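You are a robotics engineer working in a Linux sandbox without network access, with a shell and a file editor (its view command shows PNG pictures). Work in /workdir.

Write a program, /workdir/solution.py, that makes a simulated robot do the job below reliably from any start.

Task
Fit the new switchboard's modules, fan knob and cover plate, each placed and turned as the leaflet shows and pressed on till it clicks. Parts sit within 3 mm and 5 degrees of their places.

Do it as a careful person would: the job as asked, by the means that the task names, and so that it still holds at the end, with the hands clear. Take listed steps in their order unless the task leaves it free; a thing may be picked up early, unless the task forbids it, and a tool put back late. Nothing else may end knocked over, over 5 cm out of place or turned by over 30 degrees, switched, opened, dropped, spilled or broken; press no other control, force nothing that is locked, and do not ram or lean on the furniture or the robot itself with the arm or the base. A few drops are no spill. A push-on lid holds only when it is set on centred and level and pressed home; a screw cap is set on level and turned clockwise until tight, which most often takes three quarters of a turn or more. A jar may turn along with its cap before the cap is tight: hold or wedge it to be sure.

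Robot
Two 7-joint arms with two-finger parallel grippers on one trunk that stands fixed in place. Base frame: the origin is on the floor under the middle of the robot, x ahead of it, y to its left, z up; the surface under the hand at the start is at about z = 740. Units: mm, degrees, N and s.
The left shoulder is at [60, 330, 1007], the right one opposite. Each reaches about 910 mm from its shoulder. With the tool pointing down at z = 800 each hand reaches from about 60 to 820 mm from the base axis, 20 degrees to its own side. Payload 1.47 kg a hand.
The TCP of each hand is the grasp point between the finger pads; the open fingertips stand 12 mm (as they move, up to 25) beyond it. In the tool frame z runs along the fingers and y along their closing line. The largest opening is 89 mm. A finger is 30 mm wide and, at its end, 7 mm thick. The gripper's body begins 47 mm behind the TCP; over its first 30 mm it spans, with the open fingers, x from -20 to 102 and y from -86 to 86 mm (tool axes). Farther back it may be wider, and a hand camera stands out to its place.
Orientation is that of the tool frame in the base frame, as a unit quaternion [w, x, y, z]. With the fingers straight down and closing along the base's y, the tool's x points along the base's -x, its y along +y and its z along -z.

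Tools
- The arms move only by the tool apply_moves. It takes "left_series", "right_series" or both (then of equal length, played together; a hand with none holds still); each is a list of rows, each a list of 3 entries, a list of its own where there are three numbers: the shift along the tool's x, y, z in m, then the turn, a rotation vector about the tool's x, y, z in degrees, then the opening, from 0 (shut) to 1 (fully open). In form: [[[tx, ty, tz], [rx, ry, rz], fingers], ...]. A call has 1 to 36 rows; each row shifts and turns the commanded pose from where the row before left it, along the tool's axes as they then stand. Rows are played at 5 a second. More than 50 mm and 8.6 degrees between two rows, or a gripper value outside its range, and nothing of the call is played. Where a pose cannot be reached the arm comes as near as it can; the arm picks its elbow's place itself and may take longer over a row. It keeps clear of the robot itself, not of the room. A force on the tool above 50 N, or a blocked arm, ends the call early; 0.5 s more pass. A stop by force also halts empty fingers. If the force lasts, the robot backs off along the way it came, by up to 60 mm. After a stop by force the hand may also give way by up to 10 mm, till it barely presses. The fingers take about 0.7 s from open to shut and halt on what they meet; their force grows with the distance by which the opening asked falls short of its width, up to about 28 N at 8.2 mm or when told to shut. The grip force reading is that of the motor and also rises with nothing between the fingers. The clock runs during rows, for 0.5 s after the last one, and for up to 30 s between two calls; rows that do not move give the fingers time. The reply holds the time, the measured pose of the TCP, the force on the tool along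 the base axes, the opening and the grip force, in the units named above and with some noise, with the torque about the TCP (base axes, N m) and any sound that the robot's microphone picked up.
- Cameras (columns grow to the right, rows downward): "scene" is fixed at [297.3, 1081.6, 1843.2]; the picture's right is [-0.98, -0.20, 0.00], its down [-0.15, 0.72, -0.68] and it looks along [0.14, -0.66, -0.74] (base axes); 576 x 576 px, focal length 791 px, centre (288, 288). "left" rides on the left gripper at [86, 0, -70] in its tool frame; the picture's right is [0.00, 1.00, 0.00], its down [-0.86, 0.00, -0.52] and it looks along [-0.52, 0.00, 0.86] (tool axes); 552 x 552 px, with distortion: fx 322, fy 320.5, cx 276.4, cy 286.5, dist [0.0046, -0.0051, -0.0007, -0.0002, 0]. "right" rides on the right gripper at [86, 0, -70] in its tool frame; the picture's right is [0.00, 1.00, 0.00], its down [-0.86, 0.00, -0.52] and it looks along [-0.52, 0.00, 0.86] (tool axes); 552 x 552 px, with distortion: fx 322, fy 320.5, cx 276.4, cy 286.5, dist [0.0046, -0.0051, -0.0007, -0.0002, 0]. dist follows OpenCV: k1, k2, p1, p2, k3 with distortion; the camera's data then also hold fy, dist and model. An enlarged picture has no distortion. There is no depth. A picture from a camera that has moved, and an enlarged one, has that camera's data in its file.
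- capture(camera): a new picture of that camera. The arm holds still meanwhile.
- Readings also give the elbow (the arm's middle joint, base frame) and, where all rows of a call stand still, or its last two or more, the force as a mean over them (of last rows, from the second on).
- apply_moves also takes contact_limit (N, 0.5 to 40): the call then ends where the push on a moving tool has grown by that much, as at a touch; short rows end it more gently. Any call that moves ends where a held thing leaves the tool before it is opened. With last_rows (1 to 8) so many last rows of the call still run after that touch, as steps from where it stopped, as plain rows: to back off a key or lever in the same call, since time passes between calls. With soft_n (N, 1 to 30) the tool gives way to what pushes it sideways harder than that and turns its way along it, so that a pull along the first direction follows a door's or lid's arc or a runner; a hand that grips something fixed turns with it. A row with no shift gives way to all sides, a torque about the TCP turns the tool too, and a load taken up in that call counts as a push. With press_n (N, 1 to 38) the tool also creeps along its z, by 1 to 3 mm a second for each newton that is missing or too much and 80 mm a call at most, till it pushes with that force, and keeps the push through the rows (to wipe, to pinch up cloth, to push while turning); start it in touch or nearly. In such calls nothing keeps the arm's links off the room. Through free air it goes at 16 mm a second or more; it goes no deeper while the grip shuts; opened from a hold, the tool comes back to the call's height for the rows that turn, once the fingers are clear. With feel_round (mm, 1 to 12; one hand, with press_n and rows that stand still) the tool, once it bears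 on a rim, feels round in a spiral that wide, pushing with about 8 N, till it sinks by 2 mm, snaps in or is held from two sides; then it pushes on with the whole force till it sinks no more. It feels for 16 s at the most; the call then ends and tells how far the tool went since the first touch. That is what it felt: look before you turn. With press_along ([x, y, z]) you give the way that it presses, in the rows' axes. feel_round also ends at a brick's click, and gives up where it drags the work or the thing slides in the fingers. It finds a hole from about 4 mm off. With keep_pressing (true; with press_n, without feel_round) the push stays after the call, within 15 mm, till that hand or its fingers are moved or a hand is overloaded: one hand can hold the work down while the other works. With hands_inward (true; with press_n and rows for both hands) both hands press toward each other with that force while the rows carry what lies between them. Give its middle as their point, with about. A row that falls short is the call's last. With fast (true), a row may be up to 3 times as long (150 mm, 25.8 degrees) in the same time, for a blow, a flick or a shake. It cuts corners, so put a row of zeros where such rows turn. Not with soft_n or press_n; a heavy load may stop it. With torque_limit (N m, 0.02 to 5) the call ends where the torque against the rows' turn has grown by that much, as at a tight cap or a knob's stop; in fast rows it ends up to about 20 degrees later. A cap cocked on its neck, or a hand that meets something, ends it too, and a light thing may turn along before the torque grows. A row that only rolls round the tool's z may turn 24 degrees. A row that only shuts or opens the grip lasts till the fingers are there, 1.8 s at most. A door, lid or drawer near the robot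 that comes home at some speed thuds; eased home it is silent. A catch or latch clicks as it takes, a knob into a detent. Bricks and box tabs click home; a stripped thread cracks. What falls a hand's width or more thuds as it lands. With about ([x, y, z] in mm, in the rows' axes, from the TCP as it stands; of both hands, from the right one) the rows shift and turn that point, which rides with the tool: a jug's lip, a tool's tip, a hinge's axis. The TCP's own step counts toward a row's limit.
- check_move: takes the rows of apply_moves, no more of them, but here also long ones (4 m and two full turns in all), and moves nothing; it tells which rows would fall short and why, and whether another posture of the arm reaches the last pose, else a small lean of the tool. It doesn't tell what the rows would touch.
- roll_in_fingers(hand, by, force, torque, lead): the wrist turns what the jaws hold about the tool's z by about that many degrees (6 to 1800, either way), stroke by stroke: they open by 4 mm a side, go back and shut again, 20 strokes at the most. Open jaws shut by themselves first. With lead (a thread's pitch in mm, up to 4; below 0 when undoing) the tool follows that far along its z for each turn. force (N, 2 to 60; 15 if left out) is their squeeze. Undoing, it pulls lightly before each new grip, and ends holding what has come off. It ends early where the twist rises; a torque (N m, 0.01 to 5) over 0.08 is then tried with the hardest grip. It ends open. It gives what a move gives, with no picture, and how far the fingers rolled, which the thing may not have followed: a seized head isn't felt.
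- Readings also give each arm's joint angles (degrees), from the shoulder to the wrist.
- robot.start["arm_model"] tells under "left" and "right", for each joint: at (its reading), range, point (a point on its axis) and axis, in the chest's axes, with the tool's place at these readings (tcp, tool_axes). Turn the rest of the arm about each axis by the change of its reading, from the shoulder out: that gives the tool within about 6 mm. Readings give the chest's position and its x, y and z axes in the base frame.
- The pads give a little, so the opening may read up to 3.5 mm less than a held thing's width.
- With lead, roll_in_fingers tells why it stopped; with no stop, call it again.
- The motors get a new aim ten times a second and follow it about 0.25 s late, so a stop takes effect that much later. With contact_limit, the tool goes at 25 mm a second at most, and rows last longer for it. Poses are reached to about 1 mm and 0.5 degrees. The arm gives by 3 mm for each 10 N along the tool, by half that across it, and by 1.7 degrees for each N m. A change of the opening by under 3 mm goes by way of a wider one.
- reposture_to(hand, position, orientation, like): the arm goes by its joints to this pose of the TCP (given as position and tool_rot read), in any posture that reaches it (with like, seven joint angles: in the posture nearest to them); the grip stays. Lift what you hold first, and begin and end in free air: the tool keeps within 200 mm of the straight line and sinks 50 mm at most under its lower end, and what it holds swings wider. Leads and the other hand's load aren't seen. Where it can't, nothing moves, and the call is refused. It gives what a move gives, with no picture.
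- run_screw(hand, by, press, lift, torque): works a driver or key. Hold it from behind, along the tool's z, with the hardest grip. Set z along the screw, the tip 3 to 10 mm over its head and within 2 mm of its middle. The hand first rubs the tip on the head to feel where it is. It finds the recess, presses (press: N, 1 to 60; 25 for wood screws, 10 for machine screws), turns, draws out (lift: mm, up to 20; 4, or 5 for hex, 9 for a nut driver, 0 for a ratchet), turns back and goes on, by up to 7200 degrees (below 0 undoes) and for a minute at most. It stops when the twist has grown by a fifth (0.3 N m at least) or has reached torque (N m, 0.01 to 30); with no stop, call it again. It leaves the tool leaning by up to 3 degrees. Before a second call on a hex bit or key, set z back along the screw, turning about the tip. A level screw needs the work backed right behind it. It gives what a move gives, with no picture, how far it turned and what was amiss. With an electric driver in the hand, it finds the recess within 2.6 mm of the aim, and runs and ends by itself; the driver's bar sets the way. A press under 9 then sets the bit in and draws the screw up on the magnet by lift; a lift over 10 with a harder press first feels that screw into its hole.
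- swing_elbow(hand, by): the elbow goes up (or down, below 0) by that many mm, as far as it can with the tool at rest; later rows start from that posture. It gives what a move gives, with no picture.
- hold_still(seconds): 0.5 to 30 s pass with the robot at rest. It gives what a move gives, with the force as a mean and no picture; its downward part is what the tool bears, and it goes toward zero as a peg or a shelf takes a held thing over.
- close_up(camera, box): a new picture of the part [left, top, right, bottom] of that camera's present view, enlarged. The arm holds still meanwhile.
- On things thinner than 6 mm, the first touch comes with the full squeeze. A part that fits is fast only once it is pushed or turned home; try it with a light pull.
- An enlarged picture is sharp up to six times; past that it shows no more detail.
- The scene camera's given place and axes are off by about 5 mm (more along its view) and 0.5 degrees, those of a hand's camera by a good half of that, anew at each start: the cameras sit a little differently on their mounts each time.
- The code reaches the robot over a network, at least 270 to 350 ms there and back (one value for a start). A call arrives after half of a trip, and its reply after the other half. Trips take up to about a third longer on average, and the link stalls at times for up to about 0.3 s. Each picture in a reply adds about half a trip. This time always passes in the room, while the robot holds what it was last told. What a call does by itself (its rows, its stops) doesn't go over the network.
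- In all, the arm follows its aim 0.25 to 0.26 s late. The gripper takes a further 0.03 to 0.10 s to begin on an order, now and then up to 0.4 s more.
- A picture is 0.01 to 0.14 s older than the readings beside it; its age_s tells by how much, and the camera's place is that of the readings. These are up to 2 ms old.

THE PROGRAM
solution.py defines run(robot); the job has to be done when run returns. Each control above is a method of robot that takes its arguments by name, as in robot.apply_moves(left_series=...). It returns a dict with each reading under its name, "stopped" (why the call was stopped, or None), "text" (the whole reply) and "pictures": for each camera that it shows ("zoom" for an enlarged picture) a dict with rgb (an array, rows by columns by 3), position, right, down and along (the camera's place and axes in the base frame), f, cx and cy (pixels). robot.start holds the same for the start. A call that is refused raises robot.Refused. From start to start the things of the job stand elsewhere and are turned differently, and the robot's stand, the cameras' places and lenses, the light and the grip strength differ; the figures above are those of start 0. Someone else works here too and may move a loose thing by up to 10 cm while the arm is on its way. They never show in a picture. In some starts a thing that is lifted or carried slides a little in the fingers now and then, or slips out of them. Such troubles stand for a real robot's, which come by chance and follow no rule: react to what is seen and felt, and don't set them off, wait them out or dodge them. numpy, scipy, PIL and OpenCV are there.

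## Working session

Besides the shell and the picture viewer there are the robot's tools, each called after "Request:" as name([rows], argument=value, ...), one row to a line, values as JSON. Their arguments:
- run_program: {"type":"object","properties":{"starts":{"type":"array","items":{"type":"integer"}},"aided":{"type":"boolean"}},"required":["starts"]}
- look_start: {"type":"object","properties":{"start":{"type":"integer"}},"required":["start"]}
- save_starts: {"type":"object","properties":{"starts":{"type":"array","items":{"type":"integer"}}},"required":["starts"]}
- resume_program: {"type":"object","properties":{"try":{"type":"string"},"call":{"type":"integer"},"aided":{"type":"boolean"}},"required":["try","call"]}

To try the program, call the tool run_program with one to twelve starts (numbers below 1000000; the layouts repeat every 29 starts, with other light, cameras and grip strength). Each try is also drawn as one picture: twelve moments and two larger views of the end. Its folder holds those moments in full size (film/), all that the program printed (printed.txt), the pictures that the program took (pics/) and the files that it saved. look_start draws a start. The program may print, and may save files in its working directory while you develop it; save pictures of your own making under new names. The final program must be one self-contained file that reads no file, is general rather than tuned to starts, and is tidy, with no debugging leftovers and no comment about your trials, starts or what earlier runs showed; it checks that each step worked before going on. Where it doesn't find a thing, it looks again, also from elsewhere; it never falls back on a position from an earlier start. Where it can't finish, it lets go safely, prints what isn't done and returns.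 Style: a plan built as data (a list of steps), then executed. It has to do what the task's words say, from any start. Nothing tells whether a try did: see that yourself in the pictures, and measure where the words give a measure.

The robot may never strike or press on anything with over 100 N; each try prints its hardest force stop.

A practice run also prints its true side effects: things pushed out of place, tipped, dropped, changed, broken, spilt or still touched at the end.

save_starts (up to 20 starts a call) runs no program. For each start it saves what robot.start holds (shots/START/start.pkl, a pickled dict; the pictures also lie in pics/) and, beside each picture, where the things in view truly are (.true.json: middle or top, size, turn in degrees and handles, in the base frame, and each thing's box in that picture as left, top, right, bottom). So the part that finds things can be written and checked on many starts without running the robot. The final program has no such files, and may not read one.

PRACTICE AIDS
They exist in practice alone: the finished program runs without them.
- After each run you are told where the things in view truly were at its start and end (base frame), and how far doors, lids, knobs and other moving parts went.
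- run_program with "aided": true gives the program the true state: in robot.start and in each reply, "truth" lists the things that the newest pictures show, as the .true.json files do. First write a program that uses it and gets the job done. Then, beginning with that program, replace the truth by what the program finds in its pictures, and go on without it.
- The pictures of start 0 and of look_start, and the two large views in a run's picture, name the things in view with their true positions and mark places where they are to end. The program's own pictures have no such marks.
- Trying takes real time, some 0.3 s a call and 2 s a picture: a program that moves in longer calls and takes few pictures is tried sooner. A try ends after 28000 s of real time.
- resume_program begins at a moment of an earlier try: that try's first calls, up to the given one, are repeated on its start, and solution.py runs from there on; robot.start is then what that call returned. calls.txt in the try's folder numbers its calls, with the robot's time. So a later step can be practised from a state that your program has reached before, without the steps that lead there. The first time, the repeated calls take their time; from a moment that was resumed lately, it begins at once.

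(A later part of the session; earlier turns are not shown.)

```bash
cd /workdir && cat src/g_planning.py src/h_job.py
```

```text
# ---------------------------------------------------------------- planning moves

HOVER, SPARE_OPENING, RELEASE = 42.0, 15.0, 6.0
# How the fingers lean, how far past a thing's waist their tips go, how far off their middle they hold it,
# and how askew they close on it.
PLAIN_GRIPS = (0, -12, 12, 24, 35, 45), (8, 4), (0,), (0,)
COVER_GRIPS = (0, -12, 12, 24, 35, 45), (8, 4, 2.5, 1), (0,), (0,)
AWKWARD_GRIPS = (-30, -24, -12, 0, 15, 30, 45, 52, 57, 62), (8, 4, 1), (0, -8, 8), (0,)
FAR_GRIPS = (45, 52, 57, 62), (8, 4, 1, -3, -7), (0, -8, 8), (0, -12, 12, -24, 24, -36, 36)
FAR = 865.0   # so far from the shoulder, the hand cannot come square to every part
LEAN_RANGE = (-36, 66)
SLANT = 0.42   # the steepest slope of a line along which level fingers can still close
# How a part is set down, best first: how it is to lie, how far it is still rocked onto an edge, and how high it is let go.
SET_DOWNS = [(UPRIGHT, 0, 0), (UPRIGHT, 0.3, 0), (UPRIGHT, 0.6, 2),
             (ON_A_SIDE, 0, 0), (ON_A_SIDE, 0.6, 3), (FACE_DOWN, 0, 0)]


def route(hand, start, end, points, obstacles, allowed=lambda aim: True):
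    """Waypoints from start to end that keep these points of the tool clear, or None."""
    def lifted(aim, level):
        higher = (raised(aim, by) for by in np.linspace(max(level - aim[2], 0), 0, 5))
        return next(aim for aim in higher if hand.spare_reach(aim) > spare)

    margin = min(12, clearance(start, points, obstacles) - 1, clearance(end, points, obstacles) - 1)
    spare = min(8, hand.spare_reach(start) - 1, hand.spare_reach(end) - 1)
    for lift, hub_reach in itertools.product((0, 30, 60, 110, 180, 260), (None, 620, 540, 460)):
        level = min(start[2], end[2]) + lift
        waypoints = [lifted(start, level), lifted(end, level), end]
        if hub_reach:
            hub = hand.shoulder + hub_reach * heading_vector(hand.bearing((start + end) / 2))
            hub[0], hub[2] = max(hub[0], 420), (max(start[2], level) + max(end[2], level)) / 2
            waypoints[1:1] = [np.r_[hub, aim[3:]] for aim in (start, end)]
        aims = [aim for a, b in zip([start] + waypoints, waypoints) for aim in between(a, b, 20, 10)]
        if (all(hand.spare_reach(aim) > spare and allowed(aim) for aim in aims)
                and all(clearance(aim, points, obstacles) > margin for aim in aims)):
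            return [b for a, b in zip([start] + waypoints, waypoints) if not np.allclose(a, b)] or [end]
    return None


def aim_with(point_of_tool, point, heading, lean):
    """The aim that brings a point of the tool to a point in the room."""
    return np.r_[point - carry(tool_pose((0, 0, 0, heading, lean)), point_of_tool), heading, lean]


def viewpoints(hand, point, distance, obstacles, swings=(0, -30, 30, -60, 60), leans=(20, 35, 50)):
    """Aims from which the hand's camera sees a point past the fingers, the most direct ones first."""
    sight = CAMERA_ON_TOOL[:3, 3] + distance * np.array([-math.sin(math.radians(20)), 0, math.cos(math.radians(20))])
    for lean, swing in itertools.product(leans, swings):
        aim = hand.unwound(aim_with(sight, point, hand.bearing(point) + swing, lean))
        if hand.comfortable(aim, 25) and clearance(aim, hand_points(FULL_OPENING), obstacles) > 20:
            yield aim


def stretch(hand, aim):
    """How awkward it is for the arm to come down to an aim; infinite if it cannot."""
    if not (hand.comfortable(aim, 8) and hand.comfortable(raised(aim, HOVER), 8) and LEAN_RANGE[0] < aim[4] < LEAN_RANGE[1]):
        return math.inf
    return abs(aim[4]) / 15 + max(0, 35 - hand.spare_reach(aim)) / 15 + max(0, abs(hand.twist(aim)) - 100) / 25


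def crowding(aim, gap, obstacles):
    room = clearance(aim, hand_points(round(gap)), obstacles)
    return 4 / room if room > 1.4 else math.inf


@dataclass
class Grip:
    hand: Hand
    kind: str
    width: float
    held: np.ndarray   # the thing's pose in the tool's frame

    def aim_for(self, at):
        """The aim at which the thing has this pose."""
        return self.hand.unwound(Hand.aim_of(at @ inverse(self.held), 0))

    def suits(self, rest):
        """Can the hand set the thing on the level like this, with its closing line level and its fingers clear?"""
        aim = self.aim_for(rest)
        return (abs((rest @ inverse(self.held))[2, 1]) < SLANT and LEAN_RANGE[0] < aim[4] < LEAN_RANGE[1]
                and carry(tool_pose(aim), hand_points(round(self.width + RELEASE)))[:, 2].min() > 2)

    def points(self):
        return np.concatenate([hand_points(round(self.width)), carry(self.held, bulk_points(self.kind))])


def pinches(thing):
    """(point, line, width) for each place where fingers can close on a thing; if it lies face down, its foot."""
    kind, face_down = KINDS[thing.kind], thing.pose[2, 2] < -0.5
    point = carry(thing.pose, (0, 0, 4.5)) if face_down else thing.middle
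    for angle in range(0, 360, 15 if thing.kind == "knob" else 90):
        width = np.ptp(kind.bulk[0].corners @ heading_vector(angle)) if face_down else kind.widths[angle // 90 % 2]
        yield point, thing.pose[:3, :3] @ heading_vector(angle), width
    height = corners_of(kind.bulk)[:, 2].max()
    for side in (-1, 1):
        yield carry(thing.pose, (0, 0, height / 2)) + (0, 0, 4), side * thing.pose[:3, 2], height
        if thing.kind == "cover" and thing.astray:   # by an end, with one finger in a window
            for x, y in itertools.product((-90.5, 90.5), (-ROW, ROW)):
                yield carry(thing.pose, (x, y, kind.waist)), side * thing.pose[:3, 0], 44.0


def grips(hands, thing, obstacles):
    """The ways to take a thing as it lies, each with its cost."""
    if thing.astray:
        choices = FAR_GRIPS if all(math.dist(hand.shoulder, thing.middle) > FAR for hand in hands) else AWKWARD_GRIPS
    else:
        choices = COVER_GRIPS if thing.kind == "cover" else PLAIN_GRIPS
    for point, line, across in pinches(thing):
        if across is None or abs(line[2]) > SLANT:
            continue
        for lean, depth, aside, skew in itertools.product(*choices):
            width = across + 0.6 * abs(skew)
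            pad = (np.clip(aside - 0.2 * lean, -9, 9), 0, fingertip(width) - depth)
            aim = aim_with(pad, point, math.degrees(math.atan2(line[0], -line[1])) + skew, lean)
            unsure = (2 - depth / 4) ** 3 + abs(aside) / 4 + abs(skew) / 3 + 10 * abs(line[2])
            costs = [stretch(hand, aim) + unsure for hand in hands]
            crowded = crowding(aim, width + SPARE_OPENING, obstacles) if min(costs) < math.inf else math.inf
            for hand, cost in zip(hands, costs):
                if cost + crowded < math.inf:
                    yield cost + crowded, Grip(hand, thing.kind, width, inverse(tool_pose(aim)) @ thing.pose)


def release_height(grip, seat, obstacles):
    """How far above its seat a part is when the fingers can go no lower; None if that is too high."""
    aim, (least, most) = grip.aim_for(seat), KINDS[grip.kind].let_go
    points = hand_points(round(grip.width + RELEASE))
    return next((height for height in range(least, most + 1)
                 if clearance(raised(aim, height), points, obstacles) > 1.2), None)


def seating_cost(grip, seat, obstacles):
    cost = stretch(grip.hand, grip.aim_for(seat))
    height = release_height(grip, seat, obstacles) if cost < math.inf else None
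    return math.inf if height is None else cost + 0.15 * (height - KINDS[grip.kind].let_go[0])


def ways_to_seat(hands, thing, step, bench):
    """(cost, grip, seat) for each way to carry a thing straight to its seat."""
    obstacles, others = bench.obstacles(), bench.obstacles(without=thing)
    ways = [(cost + seating_cost(grip, seat, others) + 0.5 * grip.hand.parked, grip, seat)
            for cost, grip in grips(hands, thing, obstacles) for seat in bench.seats(step)]
    return [way for way in ways if way[0] < math.inf]


def ways_to_set_down(options, thing, bench, lie, onward):
    """(grip, pose) for setting a thing on a free spot, best first; onward(pose) is the cost of going on from there."""
    others, ways = bench.obstacles(without=thing), []
    spots = sorted(bench.free_spots(without=thing), key=lambda spot: np.linalg.norm(spot - bench.box[:3, 3] + (150, 0, 0)))
    tilts, rocked, height = lie
    for rest in (pose((0, 0, height)) @ rest for rest in resting_poses(thing.kind, tilts, rocked)):
        suited = [(cost, grip) for cost, grip in options if grip.suits(rest)][:8]
        for spot, yaw in itertools.product(spots[:60], range(0, 360, 30)) if suited else ():
            at, way = pose(spot, yaw) @ rest, np.linalg.norm(spot - thing.middle)
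            further = min(onward(at), 15) + way / 400 + 3 * (way < 80)
            ways += [(cost + stretch(grip.hand, grip.aim_for(at)) + further, grip, at) for cost, grip in suited]
    for _, grip, at in sorted((way for way in ways if way[0] < math.inf), key=lambda way: way[0]):
        load = carry(pose((0, 0, 4)) @ at, bulk_points(thing.kind))
        if (crowding(grip.aim_for(at), grip.width + RELEASE, others) < 2
                and min(solid.distances(load).min() for solid in others) > 2):
            yield grip, at


def onward_cost(hands, thing, step, bench):
    """A function that tells the cost of carrying a thing to its seat from a pose on the table."""
    others = bench.obstacles(without=thing)
    options = [(cost + seating_cost(grip, seat, others), grip) for seat in bench.seats(step)
               for cost, grip in grips(hands, Thing(thing.kind, seat @ pose((0, 0, 25))), others)]
    options = sorted(options, key=lambda option: option[0])[:6]
    return lambda at: min([cost + stretch(grip.hand, grip.aim_for(at)) for cost, grip in options], default=math.inf)


def righting_cost(hands, at):
    """How awkward it is to take a tipped part in such a way that it can be stood up."""
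    facing = math.degrees(math.atan2(at[1, 2], at[0, 2]))
    return min(stretch(hand, np.r_[at[:3, 3], facing, -24]) for hand in hands)


def ways_to_carry(hands, things, step, bench):
    """(thing, grip, pose, whether that is its seat): straight to the seat, else to a spot from which it is easier.

    The last resort is to move what stands close to the things out of the way.
    """
    ways = [(cost, thing, grip, seat) for thing in things if not thing.astray
            for cost, grip, seat in ways_to_seat(hands, thing, step, bench)]
    for _, thing, grip, seat in sorted(ways, key=lambda way: way[0])[:16]:
        yield thing, grip, seat, True
    gaps = {other: min(np.linalg.norm(other.middle - thing.middle) for thing in things) for other in bench.things}
    for thing in sorted((other for other in gaps if gaps[other] < 75), key=lambda other: (gaps[other], other.astray)):
        options = sorted(grips(hands, thing, bench.obstacles()), key=lambda option: option[0])
        onward = onward_cost(hands, thing, step, bench) if thing in things else lambda at: 0
        for lie in SET_DOWNS if thing.astray and thing.kind in PARTS else SET_DOWNS[:1]:
            cost = onward if lie[0] is UPRIGHT else functools.partial(righting_cost, hands)
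            for grip, at in itertools.islice(ways_to_set_down(options, thing, bench, lie, cost), 30):
                yield thing, grip, at, False


def ways_to_press(hands, step, bench, obstacles):
    """(cost, hand, aim, opening) for the ways to set the fingertips on a seated part."""
    opening = 0 if step.kind != "regulator" else 31 if step in bench.done else 17   # astride its knob or its shaft
    top = carry(bench.box, np.add(step.place, (0, 0, KINDS[step.kind].top)))
    ways = []
    for hand, swing, lean in itertools.product(hands, range(0, 360, 15), (0, 15, 25, 35, 45)):
        aim = hand.unwound(aim_with((-14 if lean else 0, 0, fingertip(opening)), top, yaw_of(bench.box) + swing, lean))
        cost = stretch(hand, aim) + abs(aim[3] - hand.aim[3]) / 90 + np.linalg.norm(aim[:3] - hand.aim[:3]) / 100
        if cost < math.inf:
            ways.append((cost + crowding(raised(aim, 0.7), opening, obstacles), hand, aim, opening))
    return sorted((way for way in ways if way[0] < math.inf), key=lambda way: way[0])


# ---------------------------------------------------------------- the job

# From where the table is looked over: the hand, and the point at which it looks.
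SURVEY = [("left", (720, 50)), ("left", (640, 420)), ("right", (740, -300)), ("right", (560, -60)),
          ("right", (540, -400)), ("left", (520, 150)), ("left", (760, 250)), ("right", (780, -80))]
# Where a part's mouth is felt for: along the hand's heading, and along its closing line.
SEARCH = [(0.3, 0), (1.5, 0), (-0.9, 0), (0.3, 1.2), (0.3, -1.2), (2.7, 0), (-2.1, 0)]
SEATED = 5.0   # a part that has clicked is never felt higher above its seat than this
ATTEMPTS = 18


class Job:
    def __init__(self, robot):
        self.robot, self.bench, self.sounds = robot, Bench(), Counter()
        self.hands = {side: Hand(robot, side, self.sounds) for side in ("left", "right")}
        self.tried, self.doubts = [], []
        self.grip = self.load = None

    # ---- going about

    def make_room_for(self, hand):
        for other in self.hands.values():
            if other is not hand:
                self.park(other)

    def travel(self, hand, aim):
        """Brings a hand to an aim, with the other one out of its way. False if there is no way."""
        self.make_room_for(hand)
        hand.parked = False
        return self.go(hand, aim)

    def go(self, hand, aim):
        loaded = self.grip is not None and self.grip.hand is hand
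        points = self.grip.points() if loaded else hand_points(round(max(hand.gap, hand.opening)))
        for _ in range(3):
            waypoints = route(hand, hand.aim, aim, points, self.bench.obstacles(without=self.load),
                              self.bench.over_table if loaded else lambda aim: True)
            if waypoints is None or not hand.can_follow(waypoints):
                return False
            if hand.move(*waypoints, step=26 if loaded else 44):
                return True
            if hand.reply["stopped"]:
                if loaded:
                    self.check_load()
                self.rise(hand, 30)
                raise Trouble(f"the {hand.side} hand was stopped on its way: {hand.reply['stopped']}")
        return False

    def park(self, hand):
        """Takes a hand out of the way, and its arm back to an easy posture."""
        places = [(x, hand.shoulder[1] * aside, z, 0, 15)
                  for x, aside, z in ((380, 1.4, 1020), (440, 1.2, 1060), (480, 1.4, 980))]
        for _ in range(2):
            if hand.parked:
                return
            hand.parked = any(self.go(hand, hand.unwound(place)) for place in places)
            if not hand.parked:
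                self.rise(hand, 150)
            if hand.strain > 35 and hand.aim[2] > self.bench.table + 180:
                hand.unwind()
        if not hand.parked:
            raise Trouble(f"the {hand.side} hand finds no way aside")
< truncated lines 272-439 >
...:
                self.look_over(hand)
                break
        self.look_closer(thing.middle)

    def things_for(self, step):
        """The loose things that may be this step's part. One that lies on the box is in the way, and goes first."""
        def found():
            return [thing for thing in bench.things if thing.kind == step.kind]

        bench = self.bench
        for _ in range(2):
            if not found():
                surplus = Counter(thing.kind for thing in bench.things) - bench.wanted()
                bench.things = [thing for thing in bench.things if thing.kind not in surplus]
                self.survey(SURVEY, lambda: not bench.missing())
                self.look_closer(bench.box[:3, 3])
        if not found():
            raise Failure(f"no {step.kind} is to be seen")
        return [thing for thing in found() if bench.on_box(thing.middle)] or found()

    # ---- handling

    def choose(self, step, things):
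        """A thing, a grip on it, the pose to bring it to, and whether that is its seat; untried grips first."""
        self.stand_back(strain=85)
        for again in (False, True):
            for thing, grip, at, is_seat in ways_to_carry(list(self.hands.values()), things, step, self.bench):
                pick = grip.aim_for(thing.pose)
                tried = any(np.allclose(pick, aim, atol=6) for aim in self.tried)
                if tried == again and self.practicable(thing, grip, at, is_seat):
                    self.tried.append(pick)
                    return thing, grip, at, is_seat
        self.look_for(things[0])
        for thing in self.bench.things:
            thing.astray |= thing.kind == step.kind
        raise Trouble(f"there is no way to carry the {step.kind}")

    def practicable(self, thing, grip, at, is_seat):
        """Has the arm a way to the thing, and on with it?"""
        hand, bench, pick, place = grip.hand, self.bench, grip.aim_for(thing.pose), grip.aim_for(at)
        there = route(hand, hand.aim, raised(pick, HOVER), hand_points(round(grip.width + SPARE_OPENING)), bench.obstacles())
        onward = there and route(hand, raised(pick, HOVER), raised(place, HOVER), grip.points(),
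                                 bench.obstacles(thing), bench.over_table)
        if not onward:
            return False
        self.make_room_for(hand)
        return hand.can_follow(there + [pick, raised(pick, HOVER)] + onward + [raised(place, 10 * is_seat)])

    def as_planned(self, hand, thing):
        """Takes a thing's exact pose from above it. False if it is another thing or lies otherwise than thought."""
        if thing.kind == "cover":
            seen = fit_cover(hand.look(), thing.pose)
        else:
            seen = identify(hand.look_at(thing.middle, 55), np.r_[thing.middle[:2], self.bench.floor(thing.middle)], 12)
        if seen is None:
            self.rise(hand, 40)
            self.look_for(thing)
            for other in self.bench.things:   # if it is still seen there from aside, it does not stand level
                other.astray |= other.kind in PARTS and math.dist(other.middle, thing.middle) < 8
            return False
        before, known_as = thing.pose, thing.kind
        turned = [seen.pose @ pose(yaw=turn) for turn in KINDS[seen.kind].turns]
        thing.kind, thing.pose = seen.kind, min(turned, key=lambda at: apart(at, before)[1])
        return thing.kind == known_as and np.less(apart(before, thing.pose), (7, 8)).all()

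    def take(self, thing, grip):
        """Picks a thing up. False if the plan has to be made anew."""
        hand = grip.hand
        hand.opening = grip.width + SPARE_OPENING
        if not self.travel(hand, raised(grip.aim_for(thing.pose), HOVER)):
            raise Trouble(f"the hand does not get to the {thing.kind}")
        if not (thing.astray or self.as_planned(hand, thing)):
            return False
        aim = grip.aim_for(thing.pose)
        if not hand.move(aim, step=4, touch=5) and hand.aim[2] > aim[2] + 2:
            self.rise(hand, HOVER)
            self.look_for(thing)
            raise Trouble(f"the fingers met something on the way down to the {thing.kind}")
        hand.open_to(0)
        if not (hand.holds(grip.width) or (thing.astray and hand.gap > 10)):
            hand.open_to(grip.width + SPARE_OPENING)
            self.rise(hand, HOVER)
            self.look_for(thing)
            raise Trouble(f"the fingers missed the {thing.kind}")
        missed = carry(inverse(hand.measured), thing.middle) - carry(grip.held, (0, 0, KINDS[thing.kind].waist))
        grip.held = pose(missed * (1, 0, 1)) @ grip.held
        self.grip, self.load = grip, thing
        hand.move(raised(aim, HOVER))
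        self.check_load()
        return True

    def check_load(self):
        hand, thing = self.grip.hand, self.load
        if hand.holds(self.grip.width):
            return
        if hand.gap > 10:
            self.grip.width, thing.astray = hand.gap, thing.kind != "cover"
            raise Trouble(f"the {thing.kind} has turned in the fingers")
        self.grip = self.load = None
        thing.pose = pose(hand.aim[:3])
        self.rise(hand, 40)
        self.look_for(thing)
        raise Trouble(f"the {thing.kind} slipped from the fingers")

    def bring_over(self, aim):
        arrived = self.travel(self.grip.hand, raised(aim, HOVER))
        self.check_load()
        if not arrived:
            raise Trouble(f"the {self.grip.kind} cannot be brought to its place")

    def release(self, at):
        hand, thing = self.grip.hand, self.load
        hand.open_to(self.grip.width + RELEASE)
        thing.pose, thing.astray, self.grip, self.load = at, False, None, None
        self.rise(hand, 30)

    def set_down(self, at):
        hand, thing, aim = self.grip.hand, self.load, self.grip.aim_for(at)
        self.bring_over(aim)
        if hand.move(raised(aim, 16), step=5, touch=4):
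            hand.move(raised(aim, -2), step=2, touch=3)
        self.release(at)
        if at[2, 2] < 0.999:
            self.look_for(thing)

    def hover_over(self, in_box):
        """Brings the load over a pose in the box's frame. Returns that pose as it is seen from there."""
        for _ in range(3):
            self.bring_over(self.grip.aim_for(self.bench.box @ in_box))
            if self.check_box(self.grip.hand):
                return self.bench.box @ in_box
        raise Trouble("the box cannot be made out from above")

    def set_into(self, step, seat):
        """Sets the load into the mouth of its place and lets go of it."""
        bench, grip, hand = self.bench, self.grip, self.grip.hand
        in_box, most = inverse(bench.box) @ seat, KINDS[step.kind].let_go[1]
        for offset in SEARCH:
            seat = self.hover_over(in_box)
            aim, height = grip.aim_for(seat), release_height(grip, seat, bench.obstacles(without=self.load)) or most
            aim[:3] += carry(pose(yaw=aim[3]), (*offset, 0))
            if hand.move(raised(aim, most + 13), step=5, touch=4):
                hand.settle()
                for force in (4, 7):
                    hand.move(raised(aim, height), step=2, touch=force)
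                    if hand.measured[2, 3] - aim[2] < max(height + 3, -step.place[2] - 3.5):
                        if step.kind == "cover":   # it hangs over the modules, which do not guide it yet
                            hand.settle()
                        self.check_load()
                        return self.release(seat)
                    if hand.measured[2, 3] - aim[2] > BODY + 5:   # it stands on a neighbour
                        break
            hand.move(raised(aim, HOVER), step=15)
        raise Trouble(f"the {step.kind} does not go into its place")

    def point_knob(self, step, thing):
        """Turns the knob on its shaft till it points the right way. Once it has clicked on, it is stiff to turn."""
        seat = self.bench.seats(step)[0]
        ways = [(cost + apart(tool_pose(grip.aim_for(seat)), grip.hand.measured)[1] / 15 + 2 * grip.hand.parked, grip)
                for cost, grip in grips(list(self.hands.values()), Thing("knob", seat), self.bench.obstacles())]
        for _, grip in sorted(ways, key=lambda way: way[0])[:8]:
            hand = grip.hand
            hand.opening = grip.width + SPARE_OPENING
            if not self.travel(hand, raised(grip.aim_for(seat), 36)):
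                continue
            seen = find_in_mouth([hand.look_at(thing.middle, 45)], step, self.bench)
            if seen is None:
                self.look_for(thing)
                break
            askew = wrap(yaw_of(seen.pose) - yaw_of(seat))
            if abs(askew) < (3.5 if self.sounds["snap"] > self.sounds["pop"] else 2):
                return
            start, end = [grip.aim_for(pose(seen.pose[:3, 3], yaw_of(seat) + turn)) for turn in (np.clip(askew, -25, 25), 0)]
            if hand.move(raised(start, 25)) and hand.move(start, step=4, touch=4):
                hand.settle()
                hand.open_to(grip.width - 3)
                hand.move(end)
                hand.open_to(grip.width + RELEASE)
            self.rise(hand, 30)
        raise Trouble("the knob does not point the right way")

    def press(self, step, thing, forces):
        """Presses a step's part with these forces till it clicks. Returns how far above its seat it then is."""
        bench, snaps = self.bench, self.sounds["snap"]
        ways = ways_to_press(list(self.hands.values()), step, bench, bench.obstacles(without=thing))
        for _, hand, aim, opening in ways[:8]:
            hand.opening = opening
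            if self.travel(hand, raised(aim, 26)):
                break
        else:
            raise Trouble(f"there is no way to press the {step.kind}")
        hand.open_to(opening)
        for number, force in enumerate(forces):
            hand.move(raised(aim, -2 - force), step=min(force / 3, 2), touch=force)
            if step.kind == "cover" and self.sounds["snap"] == snaps and hand.measured[2, 3] - aim[2] > 2.5:
                hand.feel_round(4, force)
            above = hand.measured[2, 3] - aim[2]
            if (self.sounds["snap"] > snaps and above < SEATED) or (number and above > KINDS[step.kind].let_go[1] + 2):
                break
        hand.move(raised(hand.aim, 50))
        return above

    def secure(self, near):
        """If a fitted part was heard to pop out, presses the likely ones till it clicks again: wide ones, close by."""
        wide, sounds = ("socket", "regulator"), self.sounds
        for step in sorted(self.bench.done, key=lambda step: math.dist(step.place, near.place) - 50 * (step.kind in wide)):
            for _ in range(4):   # it can pop out again as the fingers leave it
                snaps = sounds["snap"]
                if sounds["pop"] > 0:
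                    with contextlib.suppress(Trouble):
                        self.press(step, step, KINDS[step.kind].presses[:2])
                if not (clicks := sounds["snap"] - snaps):
                    break
                sounds.subtract(pop=clicks, snap=clicks)
        clicks = min(sounds["pop"], sounds["snap"])   # it may have clicked again under some other touch
        sounds.subtract(pop=clicks, snap=clicks)
        if sounds.pop("pop") > 0:
            print("A part may be loose: one was heard to pop out, and none clicked when pressed again.")

    def press_home(self, step, thing):
        self.secure(step)
        if step.kind == "knob" and not self.sounds["snap"]:
            self.point_knob(step, thing)
            self.secure(step)
        forces = KINDS[step.kind].presses
        if self.press(step, thing, forces[:1] if self.sounds["snap"] else forces) > SEATED or not self.sounds["snap"]:
            self.look_for(thing)
            raise Trouble(f"the {step.kind} did not click home")
        if step.kind == "knob":   # it clicks on whichever way it points
            self.point_knob(step, thing)
        self.bench.things.remove(thing)
        self.bench.done.append(step)
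        self.sounds["snap"] -= 1
        self.secure(step)
        self.sounds.clear()

    def free_hand(self):
        """Sets down what is still held: where it was taken from if it stood well there, or else on a free spot."""
        if self.grip is None:
            return
        grip, thing = self.grip, self.load
        stood_well = thing.kind == "cover" or not (thing.astray or self.bench.on_box(thing.middle))
        elsewhere = (at for lie in SET_DOWNS
                     for _, at in ways_to_set_down([(0, grip)], thing, self.bench, lie, lambda at: 0))
        for at in itertools.chain([thing.pose] * stood_well, itertools.islice(elsewhere, 12)):
            try:
                return self.set_down(at)
            except Trouble:
                if self.grip is None:
                    return
        raise Failure(f"there is no place to set the {thing.kind} down")

    # ---- seeing it through

    def advance(self, step):
        """Does the next thing that a step needs, as things now lie. True once its part has clicked home."""
        things = self.things_for(step)
        if thing := self.bench.in_mouth(step):
            self.press_home(step, thing)
            return True
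        thing, grip, at, is_seat = self.choose(step, things)
        if self.take(thing, grip):
            if is_seat:
                self.set_into(step, at)
            else:
                self.set_down(at)
        return False

    def keep_trying(self, attempt, times, complaint):
        """Repeats an attempt till it returns True, and clears the hands after each trouble."""
        for _ in range(times):
            try:
                if attempt():
                    return
            except (Trouble, self.robot.Refused) as trouble:
                print(f"Trying again: {trouble}.")
                self.free_hand()
                self.stand_back()
        raise Failure(complaint)

    def prepare(self):
        self.keep_trying(self.get_ready, 3, "the box could not be made out")

    def carry_out(self, step):
        self.tried = []
        self.keep_trying(lambda: self.advance(step), ATTEMPTS, f"the {step.kind} could not be fitted")

    def withdraw(self):
        """Lowers what is still held till it stands, lets go, and takes the hands out of the way."""
        if self.grip is not None:
            hand = self.grip.hand
            hand.move(raised(hand.aim, self.bench.table - hand.aim[2]), step=5, touch=3)
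            self.release(hand.measured @ self.grip.held)
        self.stand_back()


def run(robot):
    job = Job(robot)
    try:
        job.prepare()
        for step in PLAN:
            job.carry_out(step)
    except (Trouble, Failure, robot.Refused) as trouble:
        print(f"Stopped: {trouble}.")
    job.withdraw()
    left = [step.kind for step in PLAN if step not in job.bench.done]
    print("Not fitted: " + ", ".join(left) + "." if left else "All parts are fitted.")
```

Request:
run_program(starts=[5820,5801,5805,5810], aided=true)

```text
start 5820: the program ran to its end; ended at 771 s after 405 calls; force stops 0; side effects: none; picture: runs/040_start5820/film.png
truly, at the start (base frame, mm): grid box middle [683.0, 118.0, 767.0], turned -2.0 degrees; rocker module middle [679.0, -57.0, 756.0], turned -134.0 degrees; rocker module middle [486.0, -348.0, 756.0], turned 94.0 degrees; rocker module middle [489.0, -146.0, 756.0], turned 55.0 degrees; rocker module middle [594.0, -36.0, 756.0], turned -20.0 degrees; regulator module middle [619.0, -150.0, 764.0], turned 163.0 degrees; indicator module middle [847.0, -416.0, 756.0], turned 128.0 degrees; socket module middle [723.0, -268.0, 759.0], turned 65.0 degrees; power module middle [838.0, -252.0, 756.0], turned 144.0 degrees; charger module middle [710.0, -157.0, 759.0], turned -23.0 degrees; blank module middle [721.0, -426.0, 755.0], turned 154.0 degrees; fan knob middle [519.0, -17.0, 747.0], turned 7.0 degrees; cover plate middle [595.0, 446.0, 756.0], turned 151.0 degrees
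truly, at the end (base frame, mm): grid box middle [683.0, 118.0, 767.0], turned -2.0 degrees; rocker module middle [695.0, 151.0, 790.0], turned -2.0 degrees; rocker module middle [673.0, 153.0, 790.0], turned -2.0 degrees; rocker module middle [650.0, 153.0, 790.0], turned -2.0 degrees; rocker module middle [628.0, 153.0, 790.0], turned -2.0 degrees; regulator module middle [729.0, 151.0, 794.0], turned -2.0 degrees; indicator module middle [626.0, 85.0, 790.0], turned 179.0 degrees; socket module middle [659.0, 84.0, 789.0], turned -2.0 degrees; power module middle [693.0, 83.0, 790.0], turned -2.0 degrees; charger module middle [716.0, 83.0, 789.0], turned -2.0 degrees; blank module middle [738.0, 81.0, 789.0], turned 179.0 degrees; fan knob middle [729.0, 151.0, 811.0], turned 0.0 degrees; cover plate middle [683.0, 118.0, 798.0], turned 179.0 degrees; cover tray middle [646.0, 397.0, 746.0], turned -97.0 degrees
.................................................................................................................................................................................................................................................................................................................................................................................................................................................................................
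.......................................................................................................................................................................................................................................................................................................................................................................................................................................................................................................................................................................................................................................................................................................................................................................................................................................................................................................................................................................................................................................
.......................................................................................................................................................................................................................................................................................................................................................................................................................................................................................................................................................................................................................................................................................................................................................................................................................................................................................................................................................................................................................................
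real 739 s, cpu 90 s, 63 pictures

start 5801: the program ran to its end; ended at 1259 s after 672 calls; force stops 0; side effects: none; picture: runs/040_start5801/film.png
truly, at the start (base frame, mm): grid box middle [696.0, 124.0, 767.0], turned -91.0 degrees; rocker module middle [856.0, -196.0, 756.0], turned -111.0 degrees; rocker module middle [772.0, -122.0, 760.0], turned 98.0 degrees; rocker module middle [676.0, -408.0, 756.0], turned -113.0 degrees; rocker module middle [534.0, 124.0, 756.0], turned 86.0 degrees; regulator module middle [820.0, -389.0, 760.0], turned 107.0 degrees; indicator module middle [593.0, -165.0, 760.0], turned 81.0 degrees; socket module middle [743.0, -240.0, 759.0], turned -120.0 degrees; power module middle [683.0, -109.0, 760.0], turned 179.0 degrees; charger module middle [498.0, -160.0, 755.0], turned 1.0 degrees; blank module middle [495.0, 12.0, 755.0], turned -76.0 degrees; fan knob middle [473.0, -71.0, 747.0], turned 121.0 degrees; cover plate middle [611.0, 429.0, 756.0], turned 33.0 degrees; module tray middle [665.0, -190.0, 745.0], turned -90.0 degrees
truly, at the end (base frame, mm): grid box middle [696.0, 124.0, 767.0], turned -91.0 degrees; rocker module middle [730.0, 112.0, 790.0], turned -90.0 degrees; rocker module middle [731.0, 157.0, 790.0], turned -91.0 degrees; rocker module middle [731.0, 135.0, 790.0], turned -90.0 degrees; rocker module middle [731.0, 180.0, 790.0], turned -91.0 degrees; regulator module middle [730.0, 79.0, 794.0], turned -91.0 degrees; indicator module middle [662.0, 181.0, 790.0], turned 89.0 degrees; socket module middle [662.0, 147.0, 789.0], turned -91.0 degrees; power module middle [661.0, 113.0, 790.0], turned -91.0 degrees; charger module middle [661.0, 91.0,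 789.0], turned 90.0 degrees; blank module middle [661.0, 68.0, 789.0], turned 89.0 degrees; fan knob middle [730.0, 79.0, 811.0], turned -90.0 degrees; cover plate middle [696.0, 124.0, 798.0], turned -91.0 degrees; cover tray middle [651.0, 449.0, 746.0], turned -82.0 degrees
..............................................................................................................................................................................................................................................................................................................................................................................................................................................................................
.......................................................................................................................................................................................................................................................................................................................................................................................................................................................................................................................................................................................................................................................................................................................................................................................................................................................................................................................................................................................................................................
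.......................................................................................................................................................................................................................................................................................................................................................................................................................................................................................................................................................................................................................................................................................................................................................................................................................................................................................................................................................................................................................................
real 1139 s, cpu 139 s, 101 pictures

start 5805: the program ran to its end; ended at 1107 s after 600 calls; force stops 0; side effects: none; picture: runs/040_start5805/film.png
truly, at the start (base frame, mm): grid box middle [631.0, 125.0, 767.0], turned -91.0 degrees; rocker module middle [532.0, -214.0, 760.0], turned -47.0 degrees; rocker module middle [574.0, -127.0, 760.0], turned 29.0 degrees; rocker module middle [565.0, -382.0, 756.0], turned -87.0 degrees; rocker module middle [668.0, -139.0, 760.0], turned -72.0 degrees; regulator module middle [790.0, -189.0, 760.0], turned 60.0 degrees; indicator module middle [436.0, -265.0, 756.0], turned -14.0 degrees; socket module middle [675.0, -384.0, 755.0], turned 150.0 degrees; power module middle [468.0, 106.0, 756.0], turned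 -19.0 degrees; charger module middle [437.0, -199.0, 755.0], turned -117.0 degrees; blank module middle [472.0, -47.0, 755.0], turned 125.0 degrees; fan knob middle [453.0, -374.0, 747.0], turned -100.0 degrees; cover plate middle [626.0, 494.0, 756.0], turned -66.0 degrees; module tray middle [615.0, -190.0, 745.0], turned -90.0 degrees
truly, at the end (base frame, mm): grid box middle [631.0, 125.0, 767.0], turned -91.0 degrees; rocker module middle [666.0, 158.0, 790.0], turned -91.0 degrees; rocker module middle [667.0, 180.0, 790.0], turned -91.0 degrees; rocker module middle [665.0, 113.0, 790.0], turned -91.0 degrees; rocker module middle [665.0, 135.0, 790.0], turned -90.0 degrees; regulator module middle [665.0, 79.0, 794.0], turned -91.0 degrees; indicator module middle [597.0, 181.0, 790.0], turned -91.0 degrees; socket module middle [597.0, 148.0, 789.0], turned -91.0 degrees; power module middle [596.0, 114.0, 791.0], turned -91.0 degrees; charger module middle [596.0, 91.0, 789.0], turned -91.0 degrees; blank module middle [596.0, 69.0, 789.0], turned -91.0 degrees; fan knob middle [665.0, 79.0, 811.0], turned -90.0 degrees; cover plate middle [631.0, 125.0, 798.0], turned -91.0 degrees; cover tray middle [623.0, 449.0, 746.0], turned -83.0 degrees; module tray middle [616.0, -195.0, 745.0], turned -89.0 degrees
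................................................................................................................................................................................................................................................................................................................................................................................................................................................................................
.......................................................................................................................................................................................................................................................................................................................................................................................................................................................................................................................................................................................................................................................................................................................................................................................................................................................................................................................................................................................................................................
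.......................................................................................................................................................................................................................................................................................................................................................................................................................................................................................................................................................................................................................................................................................................................................................................................................................................................................................................................................................................................................................................
real 978 s, cpu 115 s, 83 pictures

start 5810: the program ran to its end; ended at 1028 s after 550 calls; force stops 0; side effects: none; picture: runs/040_start5810/film.png
truly, at the start (base frame, mm): grid box middle [640.0, 106.0, 767.0], turned -90.0 degrees; rocker module middle [583.0, -381.0, 756.0], turned -25.0 degrees; rocker module middle [718.0, -221.0, 760.0], turned -170.0 degrees; rocker module middle [796.0, -274.0, 756.0], turned 68.0 degrees; rocker module middle [610.0, -281.0, 760.0], turned 72.0 degrees; regulator module middle [689.0, -91.0, 764.0], turned 72.0 degrees; indicator module middle [444.0, -241.0, 756.0], turned 78.0 degrees; socket module middle [652.0, -388.0, 755.0], turned 53.0 degrees; power module middle [483.0, 28.0, 756.0], turned 25.0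 degrees; charger module middle [537.0, -253.0, 759.0], turned 10.0 degrees; blank module middle [449.0, -177.0, 755.0], turned -14.0 degrees; fan knob middle [493.0, 162.0, 747.0], turned 55.0 degrees; cover plate middle [602.0, 444.0, 756.0], turned 7.0 degrees; module tray middle [615.0, -190.0, 745.0], turned -90.0 degrees; cover tray middle [643.0, 436.0, 746.0], turned -101.0 degrees
truly, at the end (base frame, mm): grid box middle [640.0, 106.0, 767.0], turned -90.0 degrees; rocker module middle [675.0, 163.0, 790.0], turned -90.0 degrees; rocker module middle [675.0, 140.0, 790.0], turned -90.0 degrees; rocker module middle [675.0, 95.0, 790.0], turned -90.0 degrees; rocker module middle [675.0, 118.0, 790.0], turned -90.0 degrees; regulator module middle [675.0, 61.0, 794.0], turned -90.0 degrees; indicator module middle [606.0, 163.0, 790.0], turned -90.0 degrees; socket module middle [606.0, 129.0, 789.0], turned -90.0 degrees; power module middle [606.0, 95.0, 790.0], turned -90.0 degrees; charger module middle [606.0, 73.0, 790.0], turned 90.0 degrees; blank module middle [606.0, 50.0, 789.0], turned 90.0 degrees; fan knob middle [675.0, 61.0, 811.0], turned -90.0 degrees; cover plate middle [640.0, 106.0, 798.0], turned -90.0 degrees; cover tray middle [643.0, 436.0, 746.0], turned -101.0 degrees
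................................................................................................................................................................................................................................................................................................................................................................................................................................................................................
.......................................................................................................................................................................................................................................................................................................................................................................................................................................................................................................................................................................................................................................................................................................................................................................................................................................................................................................................................................................................................................................
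.......................................................................................................................................................................................................................................................................................................................................................................................................................................................................................................................................................................................................................................................................................................................................................................................................................................................................................................................................................................................................................................
real 933 s, cpu 111 s, 79 pictures
```

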